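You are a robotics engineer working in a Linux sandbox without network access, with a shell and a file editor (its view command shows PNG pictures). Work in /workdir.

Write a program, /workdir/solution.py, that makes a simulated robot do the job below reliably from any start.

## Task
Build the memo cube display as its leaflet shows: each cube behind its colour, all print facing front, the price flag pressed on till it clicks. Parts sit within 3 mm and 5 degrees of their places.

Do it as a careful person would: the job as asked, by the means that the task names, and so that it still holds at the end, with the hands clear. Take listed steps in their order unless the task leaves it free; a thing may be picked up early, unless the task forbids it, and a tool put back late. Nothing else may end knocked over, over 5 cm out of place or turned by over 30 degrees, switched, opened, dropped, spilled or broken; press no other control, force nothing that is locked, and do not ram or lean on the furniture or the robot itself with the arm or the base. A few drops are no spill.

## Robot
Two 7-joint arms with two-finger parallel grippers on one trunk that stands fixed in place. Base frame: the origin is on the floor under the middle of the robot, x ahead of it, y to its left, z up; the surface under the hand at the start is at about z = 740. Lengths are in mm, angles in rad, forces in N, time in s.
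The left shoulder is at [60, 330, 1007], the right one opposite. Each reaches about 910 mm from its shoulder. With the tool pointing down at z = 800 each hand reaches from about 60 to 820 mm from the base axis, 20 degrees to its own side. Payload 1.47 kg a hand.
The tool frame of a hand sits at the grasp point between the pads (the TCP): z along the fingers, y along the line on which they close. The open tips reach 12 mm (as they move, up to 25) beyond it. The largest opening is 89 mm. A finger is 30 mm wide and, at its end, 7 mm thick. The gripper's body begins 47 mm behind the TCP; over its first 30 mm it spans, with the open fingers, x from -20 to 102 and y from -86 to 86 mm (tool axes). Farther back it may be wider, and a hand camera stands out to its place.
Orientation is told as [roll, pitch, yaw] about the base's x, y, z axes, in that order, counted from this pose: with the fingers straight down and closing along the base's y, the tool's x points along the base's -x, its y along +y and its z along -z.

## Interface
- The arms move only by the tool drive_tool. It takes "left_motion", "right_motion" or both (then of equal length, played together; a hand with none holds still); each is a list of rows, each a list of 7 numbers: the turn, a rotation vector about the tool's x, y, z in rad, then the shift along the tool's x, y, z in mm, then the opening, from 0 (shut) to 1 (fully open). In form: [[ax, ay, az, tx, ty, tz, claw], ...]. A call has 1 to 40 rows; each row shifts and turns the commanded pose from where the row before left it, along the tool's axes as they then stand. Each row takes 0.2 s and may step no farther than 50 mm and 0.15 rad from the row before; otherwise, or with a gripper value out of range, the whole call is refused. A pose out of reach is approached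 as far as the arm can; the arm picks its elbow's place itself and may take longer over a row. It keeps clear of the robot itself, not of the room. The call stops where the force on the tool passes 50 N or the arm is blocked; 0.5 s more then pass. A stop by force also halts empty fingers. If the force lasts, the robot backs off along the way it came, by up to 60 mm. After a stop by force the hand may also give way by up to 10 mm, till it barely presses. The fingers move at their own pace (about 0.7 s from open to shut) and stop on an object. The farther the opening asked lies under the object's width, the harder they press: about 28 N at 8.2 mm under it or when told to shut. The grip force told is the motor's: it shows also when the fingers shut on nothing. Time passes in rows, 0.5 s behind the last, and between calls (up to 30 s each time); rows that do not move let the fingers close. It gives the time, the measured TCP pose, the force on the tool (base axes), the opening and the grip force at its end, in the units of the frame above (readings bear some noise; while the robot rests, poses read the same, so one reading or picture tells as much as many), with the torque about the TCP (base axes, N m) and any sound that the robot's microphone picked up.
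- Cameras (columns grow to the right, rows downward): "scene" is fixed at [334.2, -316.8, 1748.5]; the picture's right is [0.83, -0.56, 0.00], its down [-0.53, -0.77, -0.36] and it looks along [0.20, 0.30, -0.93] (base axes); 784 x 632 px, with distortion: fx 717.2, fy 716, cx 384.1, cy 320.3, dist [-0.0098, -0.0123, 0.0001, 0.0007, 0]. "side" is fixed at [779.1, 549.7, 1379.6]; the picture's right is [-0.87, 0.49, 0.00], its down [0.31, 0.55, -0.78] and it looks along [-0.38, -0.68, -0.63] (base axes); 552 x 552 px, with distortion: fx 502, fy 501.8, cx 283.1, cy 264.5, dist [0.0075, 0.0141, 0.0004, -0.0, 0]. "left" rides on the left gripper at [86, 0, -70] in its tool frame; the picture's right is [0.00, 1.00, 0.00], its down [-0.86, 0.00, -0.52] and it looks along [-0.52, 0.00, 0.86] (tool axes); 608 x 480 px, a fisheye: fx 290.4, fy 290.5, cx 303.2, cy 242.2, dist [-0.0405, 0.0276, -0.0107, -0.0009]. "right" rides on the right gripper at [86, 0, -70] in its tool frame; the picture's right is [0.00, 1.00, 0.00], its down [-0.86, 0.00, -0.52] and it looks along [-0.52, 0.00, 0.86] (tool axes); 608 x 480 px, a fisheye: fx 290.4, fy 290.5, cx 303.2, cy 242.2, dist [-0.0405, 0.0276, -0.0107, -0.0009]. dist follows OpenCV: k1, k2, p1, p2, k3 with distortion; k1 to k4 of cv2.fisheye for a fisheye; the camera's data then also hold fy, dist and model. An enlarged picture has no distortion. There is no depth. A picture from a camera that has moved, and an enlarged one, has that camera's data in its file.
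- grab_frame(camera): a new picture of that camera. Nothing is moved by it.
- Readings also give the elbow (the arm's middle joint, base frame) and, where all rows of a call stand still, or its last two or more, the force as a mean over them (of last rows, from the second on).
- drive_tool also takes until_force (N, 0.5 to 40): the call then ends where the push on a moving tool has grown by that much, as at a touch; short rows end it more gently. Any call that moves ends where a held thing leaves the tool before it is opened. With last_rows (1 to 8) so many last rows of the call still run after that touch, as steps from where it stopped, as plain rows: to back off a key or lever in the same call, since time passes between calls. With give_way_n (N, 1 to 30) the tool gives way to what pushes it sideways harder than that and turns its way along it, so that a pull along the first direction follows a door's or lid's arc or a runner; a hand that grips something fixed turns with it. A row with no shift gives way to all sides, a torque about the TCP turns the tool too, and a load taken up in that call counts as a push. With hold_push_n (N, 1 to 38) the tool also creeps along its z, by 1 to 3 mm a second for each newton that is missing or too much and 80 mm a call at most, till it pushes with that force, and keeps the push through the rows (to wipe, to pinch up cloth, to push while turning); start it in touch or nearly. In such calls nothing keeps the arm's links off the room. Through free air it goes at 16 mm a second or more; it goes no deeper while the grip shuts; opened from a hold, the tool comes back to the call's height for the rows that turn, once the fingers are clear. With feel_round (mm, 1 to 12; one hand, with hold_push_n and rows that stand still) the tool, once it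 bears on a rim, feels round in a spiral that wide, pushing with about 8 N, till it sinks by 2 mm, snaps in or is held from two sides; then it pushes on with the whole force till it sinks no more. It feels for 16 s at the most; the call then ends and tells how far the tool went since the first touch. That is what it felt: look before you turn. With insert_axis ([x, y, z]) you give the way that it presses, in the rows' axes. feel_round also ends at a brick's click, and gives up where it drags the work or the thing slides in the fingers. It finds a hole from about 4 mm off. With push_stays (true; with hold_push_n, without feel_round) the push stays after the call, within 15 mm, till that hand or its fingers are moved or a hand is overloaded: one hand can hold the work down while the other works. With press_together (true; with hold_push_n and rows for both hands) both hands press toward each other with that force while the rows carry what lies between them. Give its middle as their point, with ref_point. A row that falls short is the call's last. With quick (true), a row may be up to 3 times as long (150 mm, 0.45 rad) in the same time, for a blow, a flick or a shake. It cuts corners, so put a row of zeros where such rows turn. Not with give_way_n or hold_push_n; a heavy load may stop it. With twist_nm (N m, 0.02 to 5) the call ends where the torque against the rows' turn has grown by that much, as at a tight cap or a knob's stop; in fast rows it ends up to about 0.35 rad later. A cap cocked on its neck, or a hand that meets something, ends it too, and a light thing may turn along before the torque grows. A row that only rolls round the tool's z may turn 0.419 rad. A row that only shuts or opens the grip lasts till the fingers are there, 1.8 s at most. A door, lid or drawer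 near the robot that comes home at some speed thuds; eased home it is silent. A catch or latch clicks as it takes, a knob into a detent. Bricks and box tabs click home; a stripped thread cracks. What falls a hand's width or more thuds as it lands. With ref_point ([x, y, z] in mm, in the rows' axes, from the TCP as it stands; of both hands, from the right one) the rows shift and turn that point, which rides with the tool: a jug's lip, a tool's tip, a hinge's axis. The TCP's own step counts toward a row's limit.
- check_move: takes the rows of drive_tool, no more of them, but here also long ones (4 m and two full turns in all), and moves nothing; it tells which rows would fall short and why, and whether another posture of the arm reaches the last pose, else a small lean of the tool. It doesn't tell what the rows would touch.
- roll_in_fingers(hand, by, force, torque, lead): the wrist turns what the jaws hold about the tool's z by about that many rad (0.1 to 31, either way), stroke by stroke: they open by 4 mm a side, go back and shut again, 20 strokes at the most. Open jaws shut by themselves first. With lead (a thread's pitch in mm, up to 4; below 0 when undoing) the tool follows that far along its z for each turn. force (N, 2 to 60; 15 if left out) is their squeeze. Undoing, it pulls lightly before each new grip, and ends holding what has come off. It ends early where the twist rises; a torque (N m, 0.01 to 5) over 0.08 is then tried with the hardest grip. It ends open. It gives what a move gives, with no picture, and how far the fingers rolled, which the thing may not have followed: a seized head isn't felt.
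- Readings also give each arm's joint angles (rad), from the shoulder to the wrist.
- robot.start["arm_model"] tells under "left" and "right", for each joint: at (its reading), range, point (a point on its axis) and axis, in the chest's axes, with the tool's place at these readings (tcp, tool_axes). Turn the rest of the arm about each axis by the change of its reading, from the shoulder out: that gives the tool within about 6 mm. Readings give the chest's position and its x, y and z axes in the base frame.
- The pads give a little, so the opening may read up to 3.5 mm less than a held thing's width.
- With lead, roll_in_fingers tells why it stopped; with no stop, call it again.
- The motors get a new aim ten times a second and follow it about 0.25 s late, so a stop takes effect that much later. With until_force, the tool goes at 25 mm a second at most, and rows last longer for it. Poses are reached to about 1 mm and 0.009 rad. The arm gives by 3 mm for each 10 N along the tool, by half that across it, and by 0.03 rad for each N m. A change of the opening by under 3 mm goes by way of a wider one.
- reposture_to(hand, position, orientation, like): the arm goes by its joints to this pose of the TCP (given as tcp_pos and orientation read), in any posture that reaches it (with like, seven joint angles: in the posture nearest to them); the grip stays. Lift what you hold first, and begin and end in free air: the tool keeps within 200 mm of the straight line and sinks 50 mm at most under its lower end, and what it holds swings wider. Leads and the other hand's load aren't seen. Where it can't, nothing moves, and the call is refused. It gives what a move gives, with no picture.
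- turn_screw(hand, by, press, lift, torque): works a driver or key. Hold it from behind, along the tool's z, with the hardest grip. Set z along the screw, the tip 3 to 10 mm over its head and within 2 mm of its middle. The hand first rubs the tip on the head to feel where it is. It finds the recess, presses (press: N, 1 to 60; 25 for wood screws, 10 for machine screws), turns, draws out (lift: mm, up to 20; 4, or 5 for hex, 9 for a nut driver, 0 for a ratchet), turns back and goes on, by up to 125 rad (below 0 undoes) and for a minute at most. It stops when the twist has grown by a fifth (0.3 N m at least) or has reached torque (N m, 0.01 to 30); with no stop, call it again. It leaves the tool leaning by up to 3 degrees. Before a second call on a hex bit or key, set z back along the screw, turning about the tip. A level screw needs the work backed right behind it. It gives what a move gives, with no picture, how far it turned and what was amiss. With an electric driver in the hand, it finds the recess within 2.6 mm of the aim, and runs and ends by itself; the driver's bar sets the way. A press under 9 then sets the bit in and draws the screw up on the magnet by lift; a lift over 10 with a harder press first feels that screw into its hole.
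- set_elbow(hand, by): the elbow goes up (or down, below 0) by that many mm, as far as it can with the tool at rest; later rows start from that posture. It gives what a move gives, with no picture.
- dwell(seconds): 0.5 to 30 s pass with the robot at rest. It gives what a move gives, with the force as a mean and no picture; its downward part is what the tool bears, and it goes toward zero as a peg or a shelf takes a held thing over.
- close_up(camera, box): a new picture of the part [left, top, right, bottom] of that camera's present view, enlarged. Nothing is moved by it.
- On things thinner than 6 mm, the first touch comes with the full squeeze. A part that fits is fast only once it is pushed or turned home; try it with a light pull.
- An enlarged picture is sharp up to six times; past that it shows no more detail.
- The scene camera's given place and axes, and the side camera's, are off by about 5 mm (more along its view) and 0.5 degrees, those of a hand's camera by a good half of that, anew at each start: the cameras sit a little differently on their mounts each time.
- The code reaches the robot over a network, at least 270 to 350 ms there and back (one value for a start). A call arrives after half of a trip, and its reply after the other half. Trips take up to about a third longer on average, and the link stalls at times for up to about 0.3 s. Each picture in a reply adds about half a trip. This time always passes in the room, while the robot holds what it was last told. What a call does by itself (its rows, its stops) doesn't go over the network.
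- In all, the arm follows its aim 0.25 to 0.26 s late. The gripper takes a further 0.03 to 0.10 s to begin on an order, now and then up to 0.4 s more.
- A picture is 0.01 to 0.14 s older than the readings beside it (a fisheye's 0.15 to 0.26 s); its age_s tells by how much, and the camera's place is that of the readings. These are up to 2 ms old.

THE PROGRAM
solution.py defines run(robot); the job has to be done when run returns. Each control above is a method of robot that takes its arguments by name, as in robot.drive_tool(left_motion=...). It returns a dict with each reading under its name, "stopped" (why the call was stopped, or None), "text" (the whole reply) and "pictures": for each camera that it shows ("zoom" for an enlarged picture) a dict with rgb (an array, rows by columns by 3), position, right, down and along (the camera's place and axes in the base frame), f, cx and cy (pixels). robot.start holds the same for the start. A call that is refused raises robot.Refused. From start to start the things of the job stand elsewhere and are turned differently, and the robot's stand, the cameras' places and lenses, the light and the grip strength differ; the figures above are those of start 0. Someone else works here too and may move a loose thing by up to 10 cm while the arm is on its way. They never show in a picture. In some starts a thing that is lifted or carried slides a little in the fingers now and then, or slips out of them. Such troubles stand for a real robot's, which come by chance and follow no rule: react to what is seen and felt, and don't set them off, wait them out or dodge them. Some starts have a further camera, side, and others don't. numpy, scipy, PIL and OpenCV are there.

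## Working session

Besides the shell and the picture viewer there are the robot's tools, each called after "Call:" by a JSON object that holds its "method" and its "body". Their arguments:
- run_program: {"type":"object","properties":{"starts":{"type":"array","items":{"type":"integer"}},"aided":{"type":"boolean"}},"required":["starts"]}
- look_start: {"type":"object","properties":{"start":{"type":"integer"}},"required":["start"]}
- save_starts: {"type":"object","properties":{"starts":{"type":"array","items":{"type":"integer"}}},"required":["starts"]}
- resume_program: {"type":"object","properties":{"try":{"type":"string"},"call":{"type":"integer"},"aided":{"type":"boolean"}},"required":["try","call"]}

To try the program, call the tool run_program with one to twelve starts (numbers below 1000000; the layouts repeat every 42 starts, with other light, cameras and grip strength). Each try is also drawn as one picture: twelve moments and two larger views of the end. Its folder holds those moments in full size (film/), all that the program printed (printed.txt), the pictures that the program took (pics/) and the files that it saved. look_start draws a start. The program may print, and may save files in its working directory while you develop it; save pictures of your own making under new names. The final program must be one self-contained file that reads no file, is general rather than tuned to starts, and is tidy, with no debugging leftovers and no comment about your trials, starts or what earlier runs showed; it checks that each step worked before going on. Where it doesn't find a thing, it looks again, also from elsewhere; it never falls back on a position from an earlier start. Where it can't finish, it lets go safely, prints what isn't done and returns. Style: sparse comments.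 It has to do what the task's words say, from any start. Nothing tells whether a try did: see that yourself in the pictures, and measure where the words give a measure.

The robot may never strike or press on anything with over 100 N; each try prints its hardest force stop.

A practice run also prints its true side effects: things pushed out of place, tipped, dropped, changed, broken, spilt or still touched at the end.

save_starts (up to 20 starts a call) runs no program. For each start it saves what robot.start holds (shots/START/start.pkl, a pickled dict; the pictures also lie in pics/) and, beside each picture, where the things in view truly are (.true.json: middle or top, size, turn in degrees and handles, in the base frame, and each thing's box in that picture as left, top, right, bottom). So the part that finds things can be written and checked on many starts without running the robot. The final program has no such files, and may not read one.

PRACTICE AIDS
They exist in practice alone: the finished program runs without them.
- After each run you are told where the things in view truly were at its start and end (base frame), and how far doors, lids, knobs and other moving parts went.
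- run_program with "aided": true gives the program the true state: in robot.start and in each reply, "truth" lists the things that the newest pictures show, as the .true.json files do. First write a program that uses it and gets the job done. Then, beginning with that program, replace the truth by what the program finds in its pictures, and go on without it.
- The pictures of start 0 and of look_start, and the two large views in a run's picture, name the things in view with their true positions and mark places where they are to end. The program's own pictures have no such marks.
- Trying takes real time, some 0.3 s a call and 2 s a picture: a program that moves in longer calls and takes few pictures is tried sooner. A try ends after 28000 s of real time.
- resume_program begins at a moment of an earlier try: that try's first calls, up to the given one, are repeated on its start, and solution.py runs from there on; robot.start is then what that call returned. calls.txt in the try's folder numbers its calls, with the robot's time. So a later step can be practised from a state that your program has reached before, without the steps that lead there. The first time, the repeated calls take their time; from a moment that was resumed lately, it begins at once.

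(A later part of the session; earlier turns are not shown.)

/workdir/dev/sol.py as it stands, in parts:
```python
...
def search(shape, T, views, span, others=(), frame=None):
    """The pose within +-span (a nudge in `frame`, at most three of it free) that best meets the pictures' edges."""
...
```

Call:
{"method": "run_program", "body": {"starts": [38,34,36,31,22,1,2,7,25,5,0,9], "aided": true}}

```text
start 38: the program ran to its end; ended at 973 s after 509 calls; force stops 0; side effects: none; picture: runs/015_start38/film.png
truly, at the start (base frame, mm): display base middle [552.0, -165.0, 757.0], turned 86.0 degrees; divider middle [669.0, -157.0, 762.0], turned -84.0 degrees; divider middle [673.0, -197.0, 762.0], turned -84.0 degrees; divider middle [678.0, -237.0, 762.0], turned -84.0 degrees; front fence middle [549.0, -422.0, 758.0], turned -151.0 degrees; header board middle [571.0, -461.0, 808.0], turned -151.0 degrees; memo cube middle [784.0, 74.0, 765.0], turned -116.0 degrees; memo cube middle [666.0, -1.0, 765.0], turned -61.0 degrees; memo cube middle [462.0, 52.0, 765.0], turned -148.0 degrees; memo cube middle [540.0, 28.0, 765.0], turned -91.0 degrees; price flag middle [436.0, -226.0, 772.0], turned 136.0 degrees; marker cap middle [555.0, 220.0, 756.0], turned -90.0 degrees; nib holder middle [625.0, 220.0, 766.0], turned -90.0 degrees; marker cap middle [555.0, 280.0, 756.0], turned -90.0 degrees; nib holder middle [625.0, 280.0, 766.0], turned -90.0 degrees; ink cartridge middle [715.0, 235.0, 803.0], turned -90.0 degrees
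truly, at the end (base frame, mm): display base middle [548.0, -166.0, 757.0], turned 84.0 degrees; divider middle [560.0, -167.0, 764.0], turned 84.0 degrees; divider middle [554.0, -222.0, 764.0], turned 84.0 degrees; divider middle [565.0, -112.0, 764.0], turned 84.0 degrees; front fence middle [586.0, -170.0, 763.0], turned 84.0 degrees; header board middle [544.0, -413.0, 759.0], turned -150.0 degrees; memo cube middle [550.0, -250.0, 776.0], turned 84.0 degrees; memo cube middle [556.0, -195.0, 776.0], turned 84.0 degrees; memo cube middle [562.0, -140.0, 776.0], turned 84.0 degrees; memo cube middle [567.0, -84.0, 776.0], turned 83.0 degrees; price flag middle [436.0, -226.0, 772.0], turned 136.0 degrees; marker cap middle [555.0, 280.0, 756.0], turned -90.0 degrees; marker cap middle [555.0, 340.0, 756.0], turned -90.0 degrees; marker cap middle [555.0, 220.0, 756.0], turned -90.0 degrees; nib holder middle [625.0, 280.0, 766.0], turned -90.0 degrees; nib holder middle [625.0, 340.0, 766.0], turned -90.0 degrees
truly, parts that move: brown mailer right front ear turns from 90 (shut) to 0 (open) degrees: -0 at the start, -0 to -0 on the way, -0 at the end
the divider did not go in
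the base is not where it was
the base is not where it was
the base is not where it was
the header did not go in
the header was put back
the header was not found
not finished: the header is not in place
calls 509 cpu 54 {'drive_tool': (318, 805), 'set_elbow': (23, 37), 'grab_frame': (46, 118), 'close_up': (122, 292)}

start 34: the program ran to its end; ended at 1074 s after 610 calls; force stops 0; side effects: none; picture: runs/015_start34/film.png
truly, at the start (base frame, mm): display base middle [510.0, -24.0, 757.0], turned 174.0 degrees; divider middle [724.0, -75.0, 762.0], turned -110.0 degrees; divider middle [710.0, -113.0, 762.0], turned -110.0 degrees; divider middle [697.0, -151.0, 762.0], turned -110.0 degrees; front fence middle [550.0, -339.0, 758.0], turned -172.0 degrees; header board middle [557.0, -384.0, 808.0], turned -172.0 degrees; memo cube middle [753.0, 235.0, 765.0], turned -89.0 degrees; memo cube middle [737.0, 59.0, 765.0], turned -5.0 degrees; memo cube middle [599.0, 256.0, 765.0], turned -48.0 degrees; memo cube middle [455.0, 112.0, 765.0], turned -67.0 degrees; price flag middle [606.0, -160.0, 772.0], turned 92.0 degrees; marker cap middle [555.0, 320.0, 756.0], turned -90.0 degrees; marker cap middle [555.0, 380.0, 756.0], turned -90.0 degrees; nib holder middle [625.0, 320.0, 766.0], turned -90.0 degrees; board holder middle [554.0, -362.0, 749.0], turned -172.0 degrees; nib holder middle [625.0, 380.0, 766.0], turned -90.0 degrees
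truly, at the end (base frame, mm): display base middle [507.0, -24.0, 757.0], turned 174.0 degrees; divider middle [508.0, -13.0, 764.0], turned -6.0 degrees; divider middle [564.0, -19.0, 764.0], turned -6.0 degrees; divider middle [453.0, -7.0, 764.0], turned -6.0 degrees; front fence middle [522.0, 93.0, 741.0], turned -161.0 degrees; header board middle [556.0, -381.0, 808.0], turned -172.0 degrees; memo cube middle [591.0, -23.0, 776.0], turned 174.0 degrees; memo cube middle [537.0, -17.0, 776.0], turned 174.0 degrees; memo cube middle [481.0, -12.0, 776.0], turned 174.0 degrees; memo cube middle [426.0, -6.0, 776.0], turned 174.0 degrees; price flag middle [606.0, -160.0, 772.0], turned 92.0 degrees; board holder middle [554.0, -361.0, 749.0], turned -172.0 degrees; divider holder middle [711.0, -108.0, 748.0], turned -110.0 degrees; marker cap middle [555.0, 440.0, 756.0], turned -90.0 degrees; marker cap middle [555.0, 380.0, 756.0], turned -90.0 degrees; marker block middle [590.0, 600.0, 757.0], turned -90.0 degrees
truly, parts that move: brown mailer right front ear turns from 90 (shut) to 0 (open) degrees: -0 at the start, -0 to -0 on the way, -0 at the end; brown mailer front wall turns from 90 (shut) to 0 (open) degrees: 0 at the start, 0 to 0 on the way, 0 at the end; brown mailer right inner wall turns from 90 (shut) to 0 (open) degrees: 0 at the start, 0 to 0 on the way, 0 at the end; brown mailer right wall top turns from 90 (shut) to 0 (open) degrees: 0 at the start, 0 to 0 on the way, 0 at the end; brown mailer right outer wall turns from 90 (shut) to 0 (open) degrees: -0 at the start, -0 to -0 on the way, -0 at the end
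the yellow cube did not go in
the yellow cube did not go in
the yellow cube slipped out of the fingers
the base is not where it was
the yellow cube did not go in
the yellow cube did not go in
the yellow cube was put back
the base is not where it was
the pink cube was not found
not finished: the pink cube is not in place
calls 610 cpu 49 {'drive_tool': (411, 992), 'set_elbow': (20, 27), 'grab_frame': (55, 121), 'close_up': (124, 279)}

start 36: the program ran to its end; ended at 992 s after 536 calls; force stops 0; side effects: none; picture: runs/015_start36/film.png
truly, at the start (base frame, mm): display base middle [453.0, 44.0, 757.0], turned -51.0 degrees; divider middle [733.0, 87.0, 762.0], turned -114.0 degrees; divider middle [716.0, 50.0, 762.0], turned -114.0 degrees; divider middle [700.0, 14.0, 762.0], turned -114.0 degrees; front fence middle [595.0, -230.0, 758.0], turned -164.0 degrees; header board middle [607.0, -274.0, 808.0], turned -164.0 degrees; memo cube middle [736.0, 300.0, 765.0], turned -126.0 degrees; memo cube middle [640.0, 174.0, 765.0], turned -141.0 degrees; memo cube middle [464.0, 237.0, 765.0], turned -51.0 degrees; memo cube middle [633.0, 267.0, 765.0], turned -84.0 degrees; price flag middle [642.0, -83.0, 772.0], turned -133.0 degrees; board holder middle [601.0, -253.0, 749.0], turned -164.0 degrees; marker cap middle [555.0, 420.0, 756.0], turned -90.0 degrees; nib holder middle [625.0, 420.0, 766.0], turned -90.0 degrees; marker cap middle [555.0, 480.0, 756.0], turned -90.0 degrees; divider holder middle [716.0, 50.0, 748.0], turned -114.0 degrees
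truly, at the end (base frame, mm): display base middle [451.0, 45.0, 757.0], turned -52.0 degrees; divider middle [407.0, 81.0, 767.0], turned -51.0 degrees; divider middle [441.0, 37.0, 768.0], turned -51.0 degrees; divider middle [477.0, -5.0, 764.0], turned 128.0 degrees; front fence middle [419.0, 20.0, 776.0], turned -53.0 degrees; header board middle [608.0, -278.0, 808.0], turned -164.0 degrees; memo cube middle [391.0, 105.0, 776.0], turned -52.0 degrees; memo cube middle [659.0, 182.0, 765.0], turned -127.0 degrees; memo cube middle [464.0, 237.0, 765.0], turned -51.0 degrees; memo cube middle [633.0, 267.0, 765.0], turned -84.0 degrees; price flag middle [642.0, -83.0, 772.0], turned -133.0 degrees; divider holder middle [717.0, 52.0, 748.0], turned -114.0 degrees; nib holder middle [625.0, 420.0, 766.0], turned -90.0 degrees; display leaflet middle [903.0, 80.0, 873.0], turned -95.0 degrees; ink cartridge middle [715.0, 435.0, 803.0], turned -90.0 degrees; marker cap middle [555.0, 420.0, 756.0], turned -90.0 degrees
the fence did not go in
the yellow cube slipped out of the fingers
the blue cube slipped out of the fingers
the left hand did not get to [425.  70. 841.]
the base is not where it was
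the blue cube did not go in
the blue cube was put back
the blue cube did not go in
the blue cube did not go in
the blue cube did not go in
the blue cube was put back
the blue cube slipped out of the fingers
not finished: the blue cube is not in place
calls 536 cpu 46 {'drive_tool': (356, 997), 'set_elbow': (23, 37), 'grab_frame': (37, 89), 'close_up': (120, 285)}

start 31: the program ran to its end; ended at 124 s after 75 calls; force stops 0; side effects: none; picture: runs/015_start31/film.png
truly, at the start (base frame, mm): display base middle [439.0, -34.0, 757.0], turned 11.0 degrees; divider middle [648.0, 23.0, 762.0], turned -72.0 degrees; divider middle [660.0, -15.0, 762.0], turned -72.0 degrees; divider middle [673.0, -53.0, 762.0], turned -72.0 degrees; front fence middle [783.0, -252.0, 758.0], turned 171.0 degrees; header board middle [776.0, -297.0, 808.0], turned 171.0 degrees; memo cube middle [712.0, 239.0, 765.0], turned -65.0 degrees; memo cube middle [695.0, 110.0, 765.0], turned -71.0 degrees; memo cube middle [472.0, 130.0, 765.0], turned -106.0 degrees; memo cube middle [564.0, 117.0, 765.0], turned 8.0 degrees; price flag middle [615.0, -256.0, 772.0], turned 140.0 degrees; marker cap middle [555.0, 320.0, 756.0], turned -90.0 degrees; marker cap middle [555.0, 380.0, 756.0], turned -90.0 degrees; nib holder middle [625.0, 320.0, 766.0], turned -90.0 degrees; nib holder middle [625.0, 380.0, 766.0], turned -90.0 degrees; ink cartridge middle [715.0, 335.0, 803.0], turned -90.0 degrees
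truly, at the end (base frame, mm): display base middle [439.0, -34.0, 757.0], turned 11.0 degrees; divider middle [648.0, 23.0, 762.0], turned -72.0 degrees; divider middle [660.0, -15.0, 762.0], turned -72.0 degrees; divider middle [673.0, -53.0, 762.0], turned -72.0 degrees; front fence middle [783.0, -252.0, 758.0], turned 171.0 degrees; header board middle [776.0, -297.0, 808.0], turned 171.0 degrees; memo cube middle [712.0, 239.0, 765.0], turned -65.0 degrees; memo cube middle [695.0, 110.0, 765.0], turned -71.0 degrees; memo cube middle [472.0, 130.0, 765.0], turned -106.0 degrees; memo cube middle [564.0, 117.0, 765.0], turned 8.0 degrees; price flag middle [615.0, -256.0, 772.0], turned 140.0 degrees; divider holder middle [660.0, -15.0, 748.0], turned -72.0 degrees; display leaflet middle [916.0, 43.0, 873.0], turned -87.0 degrees; board holder middle [780.0, -275.0, 749.0], turned 171.0 degrees; nib holder middle [625.0, 320.0, 766.0], turned -90.0 degrees; marker cap middle [555.0, 320.0, 756.0], turned -90.0 degrees
the right hand did not get to [659. -16. 871.]
the left hand did not get to [ 300.  520. 1080.]
the left hand did not get to [ 300.  520. 1080.]
the left hand did not get to [ 300.  520. 1080.]
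not finished: the divider is not in place
calls 75 cpu 18 {'drive_tool': (41, 81), 'set_elbow': (5, 10), 'grab_frame': (5, 16), 'close_up': (24, 75)}

start 22: the program ran to its end; ended at 1253 s after 656 calls; force stops 0; side effects: none; picture: runs/015_start22/film.png
truly, at the start (base frame, mm): display base middle [443.0, 46.0, 757.0], turned 48.0 degrees; divider middle [645.0, -18.0, 762.0], turned -102.0 degrees; divider middle [637.0, -57.0, 762.0], turned -102.0 degrees; divider middle [629.0, -96.0, 762.0], turned -102.0 degrees; front fence middle [607.0, -219.0, 758.0], turned -164.0 degrees; header board middle [620.0, -262.0, 808.0], turned -164.0 degrees; memo cube middle [693.0, 356.0, 765.0], turned -106.0 degrees; memo cube middle [645.0, 220.0, 765.0], turned -62.0 degrees; memo cube middle [410.0, 266.0, 765.0], turned -57.0 degrees; memo cube middle [500.0, 264.0, 765.0], turned -95.0 degrees; price flag middle [466.0, -132.0, 772.0], turned -48.0 degrees; board holder middle [614.0, -242.0, 749.0], turned -164.0 degrees; divider holder middle [637.0, -57.0, 748.0], turned -102.0 degrees; marker cap middle [505.0, 420.0, 756.0], turned -90.0 degrees; nib holder middle [575.0, 420.0, 766.0], turned -90.0 degrees; marker cap middle [505.0, 480.0, 756.0], turned -90.0 degrees
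truly, at the end (base frame, mm): display base middle [435.0, 40.0, 757.0], turned 47.0 degrees; divider middle [443.0, 32.0, 764.0], turned -133.0 degrees; divider middle [405.0, -9.0, 764.0], turned 48.0 degrees; divider middle [481.0, 73.0, 764.0], turned 47.0 degrees; front fence middle [464.0, 14.0, 781.0], turned 48.0 degrees; header board middle [620.0, -262.0, 808.0], turned -164.0 degrees; memo cube middle [694.0, 359.0, 765.0], turned -105.0 degrees; memo cube middle [645.0, 220.0, 765.0], turned -62.0 degrees; memo cube middle [410.0, 266.0, 765.0], turned -57.0 degrees; memo cube middle [500.0, 264.0, 765.0], turned -95.0 degrees; price flag middle [466.0, -132.0, 772.0], turned -48.0 degrees; ink cartridge middle [665.0, 435.0, 803.0], turned -90.0 degrees; ink cartridge middle [665.0, 480.0, 803.0], turned -90.0 degrees; cartridge holder middle [665.0, 480.0, 760.0], turned -90.0 degrees; nib holder middle [575.0, 420.0, 766.0], turned -90.0 degrees; ink cartridge middle [665.0, 525.0, 803.0], turned -90.0 degrees
the yellow cube did not go in
the yellow cube met no seat
the base is not where it was
the yellow cube was put back
the yellow cube did not go in
the yellow cube did not go in
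the yellow cube did not go in
the yellow cube was put back
the yellow cube did not go in
the yellow cube did not go in
the yellow cube did not go in
the yellow cube was put back
the yellow cube did not go in
the yellow cube did not go in
the yellow cube did not go in
the yellow cube was put back
not finished: the yellow cube is not in place
calls 656 cpu 47 {'drive_tool': (488, 1240), 'set_elbow': (21, 37), 'grab_frame': (30, 69), 'close_up': (117, 278)}

start 1: the program ran to its end; ended at 922 s after 487 calls; force stops 1, the hardest at 50 N; side effects: none; picture: runs/015_start1/film.png
truly, at the start (base frame, mm): display base middle [464.0, -62.0, 757.0], turned 25.0 degrees; divider middle [647.0, -79.0, 762.0], turned -61.0 degrees; divider middle [667.0, -114.0, 762.0], turned -61.0 degrees; divider middle [686.0, -149.0, 762.0], turned -61.0 degrees; front fence middle [507.0, -333.0, 758.0], turned -144.0 degrees; header board middle [534.0, -370.0, 808.0], turned -144.0 degrees; memo cube middle [682.0, 242.0, 765.0], turned -75.0 degrees; memo cube middle [672.0, 81.0, 765.0], turned -85.0 degrees; memo cube middle [598.0, 129.0, 765.0], turned -89.0 degrees; memo cube middle [457.0, 154.0, 765.0], turned -85.0 degrees; price flag middle [492.0, -203.0, 772.0], turned -108.0 degrees; marker cap middle [505.0, 320.0, 756.0], turned -90.0 degrees; nib holder middle [575.0, 320.0, 766.0], turned -90.0 degrees; marker cap middle [505.0, 380.0, 756.0], turned -90.0 degrees; ink cartridge middle [665.0, 335.0, 803.0], turned -90.0 degrees; nib holder middle [575.0, 380.0, 766.0], turned -90.0 degrees
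truly, at the end (base frame, mm): display base middle [464.0, -62.0, 757.0], turned 25.0 degrees; divider middle [419.0, -96.0, 764.0], turned 25.0 degrees; divider middle [519.0, -49.0, 764.0], turned 25.0 degrees; divider middle [469.0, -73.0, 764.0], turned 25.0 degrees; front fence middle [480.0, -97.0, 763.0], turned 25.0 degrees; header board middle [590.0, -435.0, 750.0], turned -148.0 degrees; memo cube middle [393.0, -108.0, 776.0], turned 25.0 degrees; memo cube middle [443.0, -83.0, 776.0], turned 25.0 degrees; memo cube middle [492.0, -59.0, 776.0], turned 25.0 degrees; memo cube middle [542.0, -35.0, 776.0], turned 25.0 degrees; price flag middle [492.0, -203.0, 772.0], turned -108.0 degrees; ink cartridge middle [665.0, 335.0, 803.0], turned -90.0 degrees; ink cartridge middle [665.0, 380.0, 803.0], turned -90.0 degrees; nib holder middle [575.0, 320.0, 766.0], turned -90.0 degrees; ink cartridge middle [665.0, 425.0, 803.0], turned -90.0 degrees; nib holder middle [575.0, 380.0, 766.0], turned -90.0 degrees
the base is not where it was
the header did not go in
the header met no seat
the header did not go in
the header was put back
the header was not found
not finished: the header is not in place
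calls 487 cpu 47 {'drive_tool': (313, 824), 'set_elbow': (18, 29), 'grab_frame': (40, 93), 'close_up': (116, 279)}

start 2: the program ran to its end; ended at 732 s after 421 calls; force stops 1, the hardest at 52 N; side effects: none; picture: runs/015_start2/film.png
truly, at the start (base frame, mm): display base middle [401.0, -105.0, 757.0], turned -107.0 degrees; divider middle [648.0, -120.0, 762.0], turned -80.0 degrees; divider middle [654.0, -159.0, 762.0], turned -80.0 degrees; divider middle [661.0, -198.0, 762.0], turned -80.0 degrees; front fence middle [663.0, -324.0, 758.0], turned -167.0 degrees; header board middle [674.0, -369.0, 808.0], turned -167.0 degrees; memo cube middle [669.0, 262.0, 765.0], turned -167.0 degrees; memo cube middle [661.0, 84.0, 765.0], turned -128.0 degrees; memo cube middle [427.0, 180.0, 765.0], turned -75.0 degrees; memo cube middle [480.0, 83.0, 765.0], turned -106.0 degrees; price flag middle [564.0, -77.0, 772.0], turned -43.0 degrees; board holder middle [669.0, -348.0, 749.0], turned -167.0 degrees; divider holder middle [654.0, -159.0, 748.0], turned -80.0 degrees; marker cap middle [505.0, 320.0, 756.0], turned -90.0 degrees; nib holder middle [575.0, 320.0, 766.0], turned -90.0 degrees; ink cartridge middle [665.0, 335.0, 803.0], turned -90.0 degrees
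truly, at the end (base frame, mm): display base middle [401.0, -105.0, 757.0], turned -107.0 degrees; divider middle [389.0, -102.0, 764.0], turned -107.0 degrees; divider middle [406.0, -49.0, 764.0], turned -107.0 degrees; divider middle [373.0, -155.0, 764.0], turned -108.0 degrees; front fence middle [364.0, -94.0, 763.0], turned -107.0 degrees; header board middle [680.0, -373.0, 808.0], turned -167.0 degrees; memo cube middle [416.0, -22.0, 776.0], turned -107.0 degrees; memo cube middle [398.0, -76.0, 776.0], turned -107.0 degrees; memo cube middle [427.0, 180.0, 765.0], turned -75.0 degrees; memo cube middle [480.0, 83.0, 765.0], turned -106.0 degrees; price flag middle [564.0, -77.0, 772.0], turned -43.0 degrees; marker cap middle [505.0, 440.0, 756.0], turned -90.0 degrees; board holder middle [669.0, -346.0, 749.0], turned -167.0 degrees; marker cap middle [505.0, 380.0, 756.0], turned -90.0 degrees; marker block middle [540.0, 600.0, 757.0], turned -90.0 degrees; nib holder middle [575.0, 440.0, 766.0], turned -90.0 degrees
the hand met something on its way to the fence
the yellow cube slipped out of the fingers
the blue cube slipped out of the fingers
the base is not where it was
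the blue cube was not found
not finished: the blue cube is not in place
calls 421 cpu 47 {'drive_tool': (241, 609), 'set_elbow': (23, 37), 'grab_frame': (47, 122), 'close_up': (110, 275)}

start 7: the program ran to its end; ended at 997 s after 534 calls; force stops 0; side effects: none; picture: runs/015_start7/film.png
truly, at the start (base frame, mm): display base middle [460.0, 19.0, 757.0], turned -169.0 degrees; divider middle [636.0, 104.0, 762.0], turned -84.0 degrees; divider middle [640.0, 64.0, 762.0], turned -84.0 degrees; divider middle [645.0, 24.0, 762.0], turned -84.0 degrees; front fence middle [532.0, -214.0, 758.0], turned 150.0 degrees; header board middle [509.0, -253.0, 808.0], turned 150.0 degrees; memo cube middle [612.0, 309.0, 765.0], turned -102.0 degrees; memo cube middle [619.0, 204.0, 765.0], turned -98.0 degrees; memo cube middle [538.0, 311.0, 765.0], turned -83.0 degrees; memo cube middle [446.0, 144.0, 765.0], turned -88.0 degrees; price flag middle [651.0, -101.0, 772.0], turned 144.0 degrees; board holder middle [520.0, -234.0, 749.0], turned 150.0 degrees; marker cap middle [505.0, 370.0, 756.0], turned -90.0 degrees; nib holder middle [575.0, 370.0, 766.0], turned -90.0 degrees; marker cap middle [505.0, 430.0, 756.0], turned -90.0 degrees; ink cartridge middle [665.0, 385.0, 803.0], turned -90.0 degrees
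truly, at the end (base frame, mm): display base middle [460.0, 19.0, 757.0], turned -169.0 degrees; divider middle [403.0, 20.0, 764.0], turned -170.0 degrees; divider middle [458.0, 31.0, 764.0], turned -169.0 degrees; divider middle [513.0, 41.0, 764.0], turned -170.0 degrees; front fence middle [453.0, 56.0, 763.0], turned -169.0 degrees; header board middle [560.0, -180.0, 755.0], turned 145.0 degrees; memo cube middle [541.0, 43.0, 776.0], turned -170.0 degrees; memo cube middle [487.0, 33.0, 776.0], turned -170.0 degrees; memo cube middle [431.0, 23.0, 776.0], turned -170.0 degrees; memo cube middle [377.0, 13.0, 776.0], turned -170.0 degrees; price flag middle [651.0, -101.0, 772.0], turned 144.0 degrees; ink cartridge middle [665.0, 385.0, 803.0], turned -90.0 degrees; nib holder middle [575.0, 370.0, 766.0], turned -90.0 degrees; ink cartridge middle [665.0, 430.0, 803.0], turned -90.0 degrees; marker cap middle [505.0, 370.0, 756.0], turned -90.0 degrees; nib holder middle [575.0, 430.0, 766.0], turned -90.0 degrees
the base is not where it was
the header did not go in
the header did not go in
the header did not go in
the header was put back
the header was not found
not finished: the header is not in place
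calls 534 cpu 49 {'set_elbow': (25, 42), 'drive_tool': (351, 939), 'grab_frame': (40, 91), 'close_up': (118, 293)}

start 25: the program ran to its end; ended at 441 s after 231 calls; force stops 0; side effects: none; picture: runs/015_start25/film.png
truly, at the start (base frame, mm): display base middle [456.0, 1.0, 757.0], turned 132.0 degrees; divider middle [710.0, 39.0, 762.0], turned -119.0 degrees; divider middle [691.0, 4.0, 762.0], turned -119.0 degrees; divider middle [672.0, -32.0, 762.0], turned -119.0 degrees; front fence middle [729.0, -263.0, 758.0], turned -164.0 degrees; header board middle [742.0, -307.0, 808.0], turned -164.0 degrees; memo cube middle [743.0, 303.0, 765.0], turned -124.0 degrees; memo cube middle [710.0, 142.0, 765.0], turned -71.0 degrees; memo cube middle [657.0, 302.0, 765.0], turned -108.0 degrees; memo cube middle [526.0, 179.0, 765.0], turned 56.0 degrees; price flag middle [709.0, -148.0, 772.0], turned -92.0 degrees; divider holder middle [690.0, 4.0, 748.0], turned -119.0 degrees; marker cap middle [555.0, 490.0, 756.0], turned -90.0 degrees; marker block middle [590.0, 650.0, 757.0], turned -90.0 degrees; marker cap middle [555.0, 430.0, 756.0], turned -90.0 degrees
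truly, at the end (base frame, mm): display base middle [455.0, 1.0, 757.0], turned 132.0 degrees; divider middle [510.0, 14.0, 752.0], turned 32.0 degrees; divider middle [501.0, -32.0, 764.0], turned -48.0 degrees; divider middle [464.0, 8.0, 764.0], turned -49.0 degrees; front fence middle [729.0, -263.0, 758.0], turned -164.0 degrees; header board middle [742.0, -307.0, 808.0], turned -164.0 degrees; memo cube middle [743.0, 303.0, 765.0], turned -124.0 degrees; memo cube middle [710.0, 142.0, 765.0], turned -71.0 degrees; memo cube middle [657.0, 302.0, 765.0], turned -108.0 degrees; memo cube middle [526.0, 179.0, 765.0], turned 56.0 degrees; price flag middle [709.0, -148.0, 772.0], turned -92.0 degrees; marker cap middle [555.0, 490.0, 756.0], turned -90.0 degrees; marker cap middle [555.0, 430.0, 756.0], turned -90.0 degrees; marker cap middle [555.0, 370.0, 756.0], turned -90.0 degrees
the divider slipped out of the fingers
the divider was not found
not finished: the divider is not in place
calls 231 cpu 35 {'drive_tool': (108, 271), 'grab_frame': (22, 55), 'close_up': (86, 210), 'set_elbow': (15, 21)}

start 5: the program ran to its end; ended at 862 s after 477 calls; force stops 0; side effects: none; picture: runs/015_start5/film.png
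truly, at the start (base frame, mm): display base middle [405.0, -174.0, 757.0], turned -73.0 degrees; divider middle [666.0, -58.0, 762.0], turned -89.0 degrees; divider middle [667.0, -98.0, 762.0], turned -89.0 degrees; divider middle [667.0, -138.0, 762.0], turned -89.0 degrees; front fence middle [656.0, -365.0, 758.0], turned -174.0 degrees; header board middle [661.0, -410.0, 808.0], turned -174.0 degrees; memo cube middle [690.0, 133.0, 765.0], turned -113.0 degrees; memo cube middle [609.0, 28.0, 765.0], turned -101.0 degrees; memo cube middle [545.0, 166.0, 765.0], turned 35.0 degrees; memo cube middle [529.0, 3.0, 765.0], turned 23.0 degrees; price flag middle [572.0, -148.0, 772.0], turned 78.0 degrees; marker cap middle [505.0, 270.0, 756.0], turned -90.0 degrees; board holder middle [658.0, -388.0, 749.0], turned -174.0 degrees; nib holder middle [575.0, 270.0, 766.0], turned -90.0 degrees; marker cap middle [505.0, 330.0, 756.0], turned -90.0 degrees; ink cartridge middle [665.0, 285.0, 803.0], turned -90.0 degrees
truly, at the end (base frame, mm): display base middle [405.0, -174.0, 757.0], turned -73.0 degrees; divider middle [378.0, -124.0, 764.0], turned -73.0 degrees; divider middle [394.0, -178.0, 764.0], turned -73.0 degrees; divider middle [410.0, -231.0, 764.0], turned -73.0 degrees; front fence middle [369.0, -185.0, 763.0], turned -73.0 degrees; header board middle [594.0, -303.0, 751.0], turned -163.0 degrees; memo cube middle [372.0, -96.0, 776.0], turned -73.0 degrees; memo cube middle [388.0, -149.0, 776.0], turned -73.0 degrees; memo cube middle [405.0, -204.0, 776.0], turned -73.0 degrees; memo cube middle [421.0, -257.0, 776.0], turned -73.0 degrees; price flag middle [572.0, -148.0, 772.0], turned 78.0 degrees; marker cap middle [505.0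, 270.0, 756.0], turned -90.0 degrees; marker cap middle [505.0, 330.0, 756.0], turned -90.0 degrees; marker cap middle [505.0, 390.0, 756.0], turned -90.0 degrees; nib holder middle [575.0, 270.0, 766.0], turned -90.0 degrees; nib holder middle [575.0, 330.0, 766.0], turned -90.0 degrees
the base is not where it was
the header did not go in
the header did not go in
the base is not where it was
the header was put back
the header was not found
not finished: the header is not in place
calls 477 cpu 48 {'drive_tool': (295, 774), 'set_elbow': (25, 39), 'grab_frame': (41, 98), 'close_up': (116, 276)}

start 0: the program ran to its end; ended at 1211 s after 651 calls; force stops 0; side effects: none; picture: runs/015_start0/film.png
truly, at the start (base frame, mm): display base middle [488.0, -96.0, 757.0], turned 104.0 degrees; divider middle [621.0, -138.0, 762.0], turned -77.0 degrees; divider middle [630.0, -177.0, 762.0], turned -77.0 degrees; divider middle [639.0, -216.0, 762.0], turned -77.0 degrees; front fence middle [581.0, -393.0, 758.0], turned 159.0 degrees; header board middle [565.0, -435.0, 808.0], turned 159.0 degrees; memo cube middle [710.0, 145.0, 765.0], turned 85.0 degrees; memo cube middle [606.0, 95.0, 765.0], turned -124.0 degrees; memo cube middle [510.0, 209.0, 765.0], turned 12.0 degrees; memo cube middle [474.0, 107.0, 765.0], turned -90.0 degrees; price flag middle [637.0, -303.0, 772.0], turned -69.0 degrees; marker cap middle [505.0, 270.0, 756.0], turned -90.0 degrees; board holder middle [572.0, -415.0, 749.0], turned 159.0 degrees; nib holder middle [575.0, 270.0, 766.0], turned -90.0 degrees; divider holder middle [630.0, -177.0, 748.0], turned -77.0 degrees; marker cap middle [505.0, 330.0, 756.0], turned -90.0 degrees
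truly, at the end (base frame, mm): display base middle [489.0, -96.0, 757.0], turned 104.0 degrees; divider middle [500.0, -93.0, 764.0], turned 104.0 degrees; divider middle [513.0, -148.0, 764.0], turned 104.0 degrees; divider middle [486.0, -39.0, 764.0], turned 104.0 degrees; front fence middle [526.0, -87.0, 763.0], turned 104.0 degrees; header board middle [587.0, -360.0, 755.0], turned 162.0 degrees; memo cube middle [519.0, -175.0, 776.0], turned 104.0 degrees; memo cube middle [505.0, -122.0, 776.0], turned 104.0 degrees; memo cube middle [491.0, -66.0, 776.0], turned 104.0 degrees; memo cube middle [479.0, -12.0, 776.0], turned 104.0 degrees; price flag middle [637.0, -303.0, 772.0], turned -69.0 degrees; marker cap middle [505.0, 270.0, 756.0], turned -90.0 degrees; marker cap middle [505.0, 330.0, 756.0], turned -90.0 degrees; marker cap middle [505.0, 390.0, 756.0], turned -90.0 degrees; nib holder middle [575.0, 270.0, 766.0], turned -90.0 degrees; nib holder middle [575.0, 330.0, 766.0], turned -90.0 degrees
the base is not where it was
the header did not go in
the header did not go in
the header did not go in
the header was put back
the base is not where it was
the header did not go in
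the header did not go in
the header was put back
the header was not found
not finished: the header is not in place
calls 651 cpu 59 {'drive_tool': (442, 1099), 'set_elbow': (28, 46), 'grab_frame': (46, 98), 'close_up': (135, 310)}

start 9: the program ran to its end; ended at 974 s after 491 calls; force stops 0; side effects: none; picture: runs/015_start9/film.png
truly, at the start (base frame, mm): display base middle [560.0, 1.0, 757.0], turned -92.0 degrees; divider middle [722.0, -14.0, 762.0], turned -79.0 degrees; divider middle [729.0, -53.0, 762.0], turned -79.0 degrees; divider middle [737.0, -93.0, 762.0], turned -79.0 degrees; front fence middle [660.0, -265.0, 758.0], turned 178.0 degrees; header board middle [659.0, -311.0, 808.0], turned 178.0 degrees; memo cube middle [688.0, 288.0, 765.0], turned 42.0 degrees; memo cube middle [705.0, 152.0, 765.0], turned -44.0 degrees; memo cube middle [434.0, 167.0, 765.0], turned -69.0 degrees; memo cube middle [610.0, 181.0, 765.0], turned -77.0 degrees; price flag middle [578.0, -203.0, 772.0], turned -54.0 degrees; board holder middle [659.0, -289.0, 749.0], turned 178.0 degrees; marker cap middle [555.0, 370.0, 756.0], turned -90.0 degrees; divider holder middle [729.0, -53.0, 748.0], turned -79.0 degrees
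truly, at the end (base frame, mm): display base middle [561.0, 0.0, 757.0], turned -91.0 degrees; divider middle [550.0, 1.0, 764.0], turned -92.0 degrees; divider middle [548.0, -55.0, 764.0], turned -92.0 degrees; divider middle [551.0, 57.0, 764.0], turned -91.0 degrees; front fence middle [523.0, 1.0, 763.0], turned -91.0 degrees; header board middle [685.0, -259.0, 759.0], turned -160.0 degrees; memo cube middle [554.0, 84.0, 776.0], turned -92.0 degrees; memo cube middle [552.0, 30.0, 776.0], turned -92.0 degrees; memo cube middle [551.0, -26.0, 776.0], turned -92.0 degrees; memo cube middle [549.0, -83.0, 776.0], turned -92.0 degrees; price flag middle [578.0, -200.0, 772.0], turned -53.0 degrees; marker cap middle [555.0, 370.0, 756.0], turned -90.0 degrees; marker cap middle [555.0, 430.0, 756.0], turned -90.0 degrees; nib holder middle [625.0, 370.0, 766.0], turned -90.0 degrees; marker cap middle [555.0, 490.0, 756.0], turned -90.0 degrees; nib holder middle [625.0, 430.0, 766.0], turned -90.0 degrees
the base is not where it was
the header did not go in
the header did not go in
the header did not go in
the header was put back
the header was not found
not finished: the header is not in place
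calls 491 cpu 45 {'drive_tool': (317, 928), 'set_elbow': (23, 38), 'grab_frame': (40, 100), 'close_up': (111, 292)}
```

```bash
cd /workdir && for s in 7 0; do echo "--- $s"; dev/lg 015_start$s 190 | sed -n '/==== header/,$p' | head -34; done
```

```text
--- 7
[365] ==== header 669
[372] facing header [0.64 0.03]
[372] inspect header 0.99 err [-0.7, 1.0, 0.2] 0 tilt 2
[373] options [((0.0), 'r', [0.0, 0.0, 109.0], (-0.0)), ((0.0), 'r', [0.0, 0.0, 109.0], (3.1)), ((3.0), 'r', [4.0, 0.0, 111.0], (-0.0))]
[373] post 1.2 [ 390.  270. 1023.] -1.31 31
[377] check 0.92 [ 0.07 -0.42  0.01] [-0.26 -0.01  0.02]
[383] check 0.86 [ 0.06  0.05 -0.01] [-0.   -0.02  0.06]
[384] grip 2.7 24.8 [ 0.  -1.2  0.2] [ 0.2   0.61 -1.74] [0.04 0.15 0.06]
[387] base right 0.79 0.77 [-0.24  0.02 -0.35] [-0.01 -0.03 -0.02]
[388] base left 0.84 0.81 [-0.35 -0.09  0.51] [ 0.02  0.02 -0.05]
[389] in hand 0.64 [-0.74  1.6  -1.24] [-0.52 -0.18 -0.16] err [-0.4, -1.9, -1.7] -1 tilt 0
[393]   peck (0, 0) [[2.6, 0.5, 26.7], [2.5, 0.5, 32.3]] True [0.64 0.69 0.4 ] [ 0.03  0.04 -0.02] 
[395]   peck (0.8, 0) [[4.6, 2.3, 22.8], [4.5, 1.8, 28.4]] False [0.41 1.14 0.01] [ 0.11 -0.01 -0.02] 
[397]   peck (0, 0) [[0.5, 2.3, 21.4], [0.5, 1.9, 21.8]] False [-0.37  0.78 -0.79] [ 0.17 -0.    0.02] 
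[399]   peck (0, 0) [[0.6, 2.2, 2.8], [0.6, 1.8, 2.8]] True [-0.51  1.62  0.11] [ 0.12  0.06 -0.03] 
[401]   peck (0.8, 0) [[0.3, 2.5, 2.9], [0.3, 2.5, 2.7]] True [0.14 0.17 0.8 ] [-0.01  0.09  0.01] 
[403]   peck (-0.8, 0) [[0.6, 2.5, 2.8], [0.6, 2.1, 2.8]] True [-0.24  1.46  0.51] [0.11 0.03 0.03] 
[405]   peck (0, 0.8) [[0.6, 2.9, 3.5], [0.6, 2.5, 2.9]] True [-2.82 -0.41  1.7 ] [-0.02  0.07 -0.02] 
[407]   peck (0, -0.8) [[-0.1, 3.2, 2.6], [-0.1, 2.8, 3.0]] True [-0.43 -0.12 -0.7 ] [ 0.01 -0.06  0.01] 
[409]   peck (1.6, 0) [[0.9, 3.6, 2.6], [0.9, 3.2, 3.0]] True [-0.35 -1.36  0.59] [-0.1   0.01  0.01] 
[411]   peck (-1.6, 0) [[0.5, 2.4, 2.6], [0.5, 2.0, 3.0]] True [ 0.16  0.89 -0.19] [ 0.07  0.07 -0.02] 
[413]   peck (0.8, 1) [[0.8, 3.4, 2.9], [0.8, 2.8, 2.7]] True [-1.36 -1.89  1.49] [-0.14  0.03 -0.01] 
[415]   peck (-0.8, -1) [[0.8, 2.4, 2.5], [0.8, 2.4, 2.9]] True [-0.48  0.7   0.21] [ 0.02 -0.01  0.01] 
[417]   peck (-0.8, 1) [[1.1, 2.8, 2.5], [1.1, 2.6, 2.9]] True [-0.78  1.26  1.11] [-0.06  0.01 -0.02] 
[419]   peck (0.8, -1) [[0.1, 3.4, 2.3], [0.1, 3.0, 3.1]] True [ 1.77 -1.45  0.69] [-0.07  0.02 -0.01] 
[419] TROUBLE the header did not go in
[421] base right 0.66 0.56 [ 0.12  0.04 -0.1 ] [-0.   -0.01  0.01]
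[422] base left 0.85 0.77 [-0.31 -0.25  0.62] [ 0.02  0.02 -0.08]
[423] in hand 0.64 [ 0.12 -0.4  -0.53] [-0.14  0.14 -0.03] err [0.1, -1.9, -1.7] -1 tilt 1
[429]   peck (0, 0) [[2.6, 0.3, 26.0], [2.5, 0.2, 32.4]] True [ 1.11 -0.61  0.19] [ 0.01  0.07 -0.01] 
[431]   peck (0.8, 0) [[2.2, 1.0, 26.2], [2.1, 1.0, 32.0]] True [-0.2   0.03  0.7 ] [ 0.02  0.17 -0.01] 
[433]   peck (-0.8, 0) [[1.5, -0.7, 26.5], [1.5, -0.3, 31.1]] True [-1.32 -0.57  0.8 ] [-0.02  0.16  0.01] 
[435]   peck (0, 0.8) [[3.4, -0.2, 26.3], [3.3, 0.2, 32.7]] True [-0.12 -0.08  0.4 ] [0.   0.08 0.01] 
[437]   peck (0, -0.8) [[-0.6, -3.7, 26.0], [-0.7, -3.3, 31.5]] True [-0.67  0.22  0.2 ] [ 0.04  0.   -0.  ] 
--- 0
[337] ==== header 619
[345] facing header [0.52 0.04]
[345] inspect header 0.99 err [-0.6, -1.4, 0.3] 0 tilt 4
[346] options [((0.0), 'r', [0.0, 0.0, 109.0], (-0.0)), ((2.8), 'r', [0.0, 0.0, 109.0], (3.1)), ((3.0), 'r', [4.0, 0.0, 111.0], (-0.0))]
[346] post 3.5 [611.  56. 970.] -2.36 32
[350] check 0.93 [-0.03 -0.32 -0.03] [-0.39 -0.    0.01]
[355] check 0.92 [ 0.19 -0.15 -0.01] [ 0.02 -0.01  0.04]
[356] grip 2.8 24.5 [ 0.4 -0.2 -0.4] [-1.74  0.3   0.42] [-0.01  0.06  0.2 ]
[360] base right 0.66 0.9 [-0.43 -0.17  0.41] [ 0.01 -0.04  0.14]
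[361] base left 0.8 0.94 [ 1.21 -0.44  0.09] [ 0.03  0.06 -0.18]
[362] in hand 0.75 [-2.28  1.55 -0.11] [ 0.14 -0.15 -0.  ] err [-0.6, -2.0, -0.1] 0 tilt 0
[368]   peck (0, 0) [[2.6, 0.1, 22.6], [2.5, 0.3, 29.0]] False [-0.27 -1.07  0.8 ] [ 0.02 -0.01 -0.04] 
[370]   peck (0, 0) [[1.0, 0.5, 22.6], [1.0, 0.2, 25.0]] True [-1.33 -0.8   0.4 ] [ 0.05  0.02 -0.  ] 
[372]   peck (0.8, 0) [[1.5, -0.3, 22.2], [1.5, 0.2, 25.8]] True [-0.14  0.24  0.7 ] [ 0.01  0.04 -0.06] 
[374]   peck (-0.8, 0) [[3.6, 0.6, 20.4], [3.5, -0.7, 26.8]] True [0.19 0.36 0.4 ] [0. 0. 0.] 
[376]   peck (0, 0.8) [[5.8, 0.6, 18.9], [5.6, -0.3, 27.1]] True [-0.9   0.12  0.  ] [ 0.03 -0.04 -0.02] 
[378]   peck (0, -0.8) [[4.4, -0.1, 18.7], [4.3, 0.0, 26.7]] True [-0.17  0.97 -1.  ] [ 0.05 -0.03 -0.  ] 
[380]   peck (1.6, 0) [[5.7, -0.1, 19.3], [5.6, 1.0, 26.7]] False [-0.41  0.82  1.  ] [ 0.1  -0.02 -0.06] 
[382]   peck (0, 0) [[5.9, -0.0, 12.9], [5.8, 0.5, 21.3]] True [-0.85  1.14 -0.1 ] [0.02 0.06 0.01] 
[384]   peck (0.8, 0) [[6.8, 0.5, 11.4], [6.6, 1.2, 19.4]] True [ 1.36 -0.75 -0.  ] [-0.05 -0.07 -0.03] 
[386]   peck (-0.8, 0) [[6.9, -0.3, 9.4], [6.6, -0.0, 19.2]] True [-0.51  0.02  1.6 ] [ 0.04 -0.12 -0.05] 
[388]   peck (0, 0.8) [[7.1, 0.0, 9.4], [6.9, 1.1, 19.0]] True [ 0.46 -0.22  0.7 ] [ 0.   -0.02 -0.05] 
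[390]   peck (0, -0.8) [[5.5, -0.0, 10.0], [5.3, 0.7, 18.8]] True [-0.24 -0.56  0.4 ] [ 0.01 -0.09  0.02] 
[392]   peck (1.6, 0) [[6.8, 0.7, 9.6], [6.5, 1.2, 18.8]] True [ 0.56 -1.48  0.5 ] [-0.07 -0.1  -0.04] 
[394]   peck (-1.6, 0) [[5.6, -0.8, 10.0], [5.4, 0.1, 18.4]] True [-0.46  2.28  0.8 ] [ 0.21 -0.12 -0.2 ] 
[396]   peck (0.8, 1) [[7.7, 0.5, 9.5], [7.5, 1.2, 18.5]] True [-0.12 -0.07  0.2 ] [-0.09 -0.01 -0.07] 
[398]   peck (-0.8, -1) [[5.1, -0.2, 9.4], [5.0, 0.3, 18.2]] True [0.39 1.55 1.4 ] [ 0.08  0.01 -0.09] 
[400]   peck (-0.8, 1) [[7.3, -0.7, 10.2], [7.1, -0.2, 18.6]] True [-0.31  1.21  1.3 ] [ 0.15 -0.1  -0.06] 
[402]   peck (0.8, -1) [[5.1, 0.2, 10.1], [5.0, 0.9, 18.1]] True [-1.36 -0.48  1.2 ] [ 0.02 -0.08 -0.03] 
[402] TROUBLE the header did not go in
[404] base right 0.67 0.9 [ 0.32 -0.19  0.21] [ 0.01 -0.02 -0.02]
[405] base left 0.79 0.97 [ 1.15 -0.61  0.06] [ 0.    0.07 -0.14]
[406] in hand 0.84 [7.34 0.36 1.51] [ 0.24 -4.8   0.05] err [-0.6, -1.8, 0.3] 0 tilt 7
[411]   peck (0, 0) [[1.9, -0.9, 27.5], [1.8, -0.3, 33.0]] True [0.34 0.53 0.2 ] [-0.02  0.05 -0.02] 
```

```bash
cd /workdir && for s in 0 1 5 7 9 38 34 36 22; do echo "--- $s $(grep -E '\] cal ' runs/015_start$s/log.txt | sed -E 's/.*cal (.).* ([01]\.[0-9]+) (\[[^]]*\])$/\1 \2 \3/' | tr '\n' ' ')"; python3 - $s <<'E'
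import sys,re
s=sys.argv[1]; out=[]
L=open(f'/workdir/runs/015_start{s}/log.txt').read().split('\n')
name=None
for i,l in enumerate(L):
    if '====' in l: name=l.split()[2]
    if 'options' in l and '((' in l:
        m=re.search(r"'(.)', \[(.*?)\], \((.*?)\)",l); hand=m.group(1); yaw=float(m.group(3))
    if 'in hand' in l and name in('divider','header','fence'):
        v=[float(x) for x in re.findall(r'-?\d+\.\d*',l.split('in hand')[1])[:7]]
        sg=1 if abs(yaw)<1 else -1
        p=[]
        for k in L[i+1:]:
            if 'peck' in k:
                y=eval(re.search(r'\[\[.*?\]\]',k).group(0))
                p.append(y)
                if 'False' in k: break
            elif 'settle' in k or ' at ' in k: continue
            else: break
        out.append(f"{name[0]}{hand} y{v[2]*sg:+.1f} rx{v[4]*sg:+.1f} n{len(p)} py{p[-1][0][1]*sg if p else 9:+.1f}")
print(' | '.join(out[:6]))
E
done
```

```text
--- 0 r 0.92 [ 0.5 -0.2  0.6] l 0.88 [1.7 1.1 0.2] 
dr y+1.2 rx+0.1 n1 py-0.1 | dr y-1.5 rx-0.1 n1 py-0.4 | dr y-1.0 rx-0.1 n1 py+0.1 | fr y+1.9 rx+0.6 n1 py-0.5 | hr y+1.6 rx+0.1 n1 py+0.1 | hr y+0.4 rx+0.2 n2 py+0.7
--- 1 r 0.96 [ 1.2 -1.4  0.8] l 0.9 [-2.1 -1.9  4.7] 
dr y-1.4 rx+0.0 n1 py-0.8 | dr y-1.2 rx-0.1 n1 py-0.7 | dr y-1.3 rx+0.0 n1 py+0.1 | fr y+1.6 rx+0.3 n1 py+0.3 | hr y+1.7 rx+0.1 n3 py+0.6 | hr y+1.3 rx+0.3 n1 py+0.5
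--- 5 r 0.87 [0.4 0.4 1.1] l 0.89 [ 0.1 -1.8 -6. ] 
dr y-2.2 rx-0.1 n1 py+0.4 | dr y-2.4 rx+0.0 n1 py-0.6 | dr y+2.1 rx+0.3 n1 py-0.1 | fr y-0.8 rx-0.7 n1 py+0.2 | hr y-1.3 rx-0.1 n1 py-0.1 | hr y-0.3 rx-0.3 n1 py-0.3
--- 7 r 0.91 [ 2.9  2.2 -3.9] l 0.94 [0.  0.9 3.9] 
dr y-0.1 rx-0.0 n1 py+0.6 | dl y-0.2 rx+0.1 n1 py-0.3 | dl y-0.1 rx+0.0 n1 py+0.1 | fr y-0.2 rx-0.2 n1 py+1.0 | hr y+1.6 rx-0.5 n2 py+2.3 | hr y-0.4 rx-0.1 n11 py-4.2
--- 9 r 0.87 [ 0.3  1.6 -0.1] l 0.81 [-0.9  2.  -0.6] 
dr y+0.3 rx-0.0 n1 py-0.3 | dr y+0.0 rx+0.1 n1 py+0.5 | dr y-0.2 rx-0.0 n1 py-0.2 | fr y+1.7 rx+0.2 n1 py-2.4 | hr y+1.4 rx+0.2 n1 py+0.2 | hr y+0.6 rx+0.1 n1 py-0.0
--- 38 r 0.84 [0.3 0.6 4.4] l 0.89 [5.3 0.4 2.4] 
dr y-1.1 rx+0.1 n3 py+0.2 | dr y-0.1 rx-0.0 n1 py+0.1 | dr y-1.1 rx+0.0 n1 py+0.7 | dr y-0.6 rx-0.1 n1 py+0.0 | fr y+2.0 rx+0.6 n3 py+0.7 | hr y-2.4 rx-0.3 n11 py+0.6
--- 34 r 0.9 [-3.2 -0.9 -0.4] l 0.96 [1.4 2.2 0.3] 
dr y-0.3 rx+0.1 n1 py-0.4 | dr y-0.3 rx+0.3 n1 py+0.5 | dr y-0.1 rx-0.2 n1 py+0.6 | fr y-1.4 rx+0.8 n1 py+1.1
--- 36 r 0.91 [1.7 1.2 3.4] l 0.91 [-0.7  1.3 -2.2] 
dl y-0.4 rx+0.2 n1 py+0.3 | dl y-0.8 rx+0.2 n1 py-0.2 | dr y-2.2 rx-0.1 n1 py+0.3 | fr y-1.2 rx+0.2 n1 py-0.2 | fr y+0.5 rx+0.2 n1 py-0.4
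--- 22 r 0.91 [0.2 4.  4.2] l 0.89 [ 0.8 -2.   4.5] 
dr y+1.7 rx+0.1 n3 py+1.2 | dr y-1.5 rx-0.1 n1 py-0.1 | dr y+1.7 rx+0.1 n1 py+0.4 | fl y+0.9 rx+0.6 n1 py+0.0
```

```bash
cd /workdir && dev/lg 015_start5 150 | grep -E "====|options|in hand|grip|check" | sed -E 's/(options \[\([^]]*\], \([^)]*\)).*/\1/' | head -24; ls runs/015_start5/*held* | head -12
```

```text
[41] ==== divider 64
[49] options [((1.2), 'r', [0.0, 0.0, 39.0], (3.1)
[53] check 0.93 [-0.35  0.12  0.02] [-0.37 -0.03  0.42]
[57] check 0.94 [0.27 0.06 0.  ] [ 0.41 -0.01 -0.21]
[58] grip 2.7 24.5 [ 0.2  0.  -0.8] [ 0.75 -0.31  0.79] [-0.19 -0.03  0.01]
[63] in hand 0.86 [0.17 2.23 0.21] [ 0.14  0.03 -0.23] err [1.4, -2.5, 1.0] 0 tilt 0
[77] ==== divider 132
[86] options [((4.0), 'r', [0.0, 0.0, 39.0], (3.1)
[90] check 0.96 [-1.14  0.39  0.05] [ 0.52 -0.06 -0.19]
[95] check 0.95 [-0.45 -0.3   0.02] [-0.4  -0.06  0.21]
[96] grip 2.7 25.0 [ 0.   0.5 -0.3] [-0.02 -0.32 -0.94] [ 0.29  0.21 -0.01]
[101] in hand 0.81 [0.36 2.36 0.79] [-0.01 -0.07 -0.32] err [0.5, -2.6, 0.1] -1 tilt 0
[114] ==== divider 205
[123] options [((6.0), 'r', [7.0, 0.0, 43.0], (-0.0)
[127] check 0.98 [-0.09 -0.53 -0.17] [ 0.07  0.02 -0.06]
[131] check 1.0 [ 0.53 -0.06 -0.28] [-0.21  0.03 -0.19]
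[132] grip 2.6 24.7 [ 1.1 -0.4 -0.4] [0.87 0.31 0.54] [-0.24 -0.1   0.14]
[137] in hand 0.6 [0.36 2.06 0.6 ] [ 0.3  -0.12  0.08] err [-0.2, -1.9, 0.0] -0 tilt 0
[151] ==== fence 273
[160] options [((11.9), 'r', [116.0, 0.0, 35.0], (-0.0)
[164] check 0.88 [ 0.68 -0.3  -0.02] [-0.   -0.01 -0.13]
[168] check 0.98 [ 0.11 -0.18 -0.02] [-0.02  0.01  0.17]
[169] grip 2.8 25.4 [-0.3 -0.2  0.3] [0.57 0.02 1.07] [-0.01 -0.21 -0.09]
[174] in hand 0.76 [ 1.53 -0.85  0.32] [-0.72  0.03 -0.11] err [-0.6, -2.4, -0.0] -0 tilt 0
runs/015_start5/v063_028_held.pkl
runs/015_start5/v063_029_held.pkl
runs/015_start5/v101_040_held.pkl
runs/015_start5/v101_041_held.pkl
runs/015_start5/v137_052_held.pkl
runs/015_start5/v137_053_held.pkl
runs/015_start5/v174_064_held.pkl
runs/015_start5/v174_065_held.pkl
runs/015_start5/v208_075_held.pkl
runs/015_start5/v248_084_held.pkl
runs/015_start5/v281_092_held.pkl
runs/015_start5/v314_100_held.pkl
```

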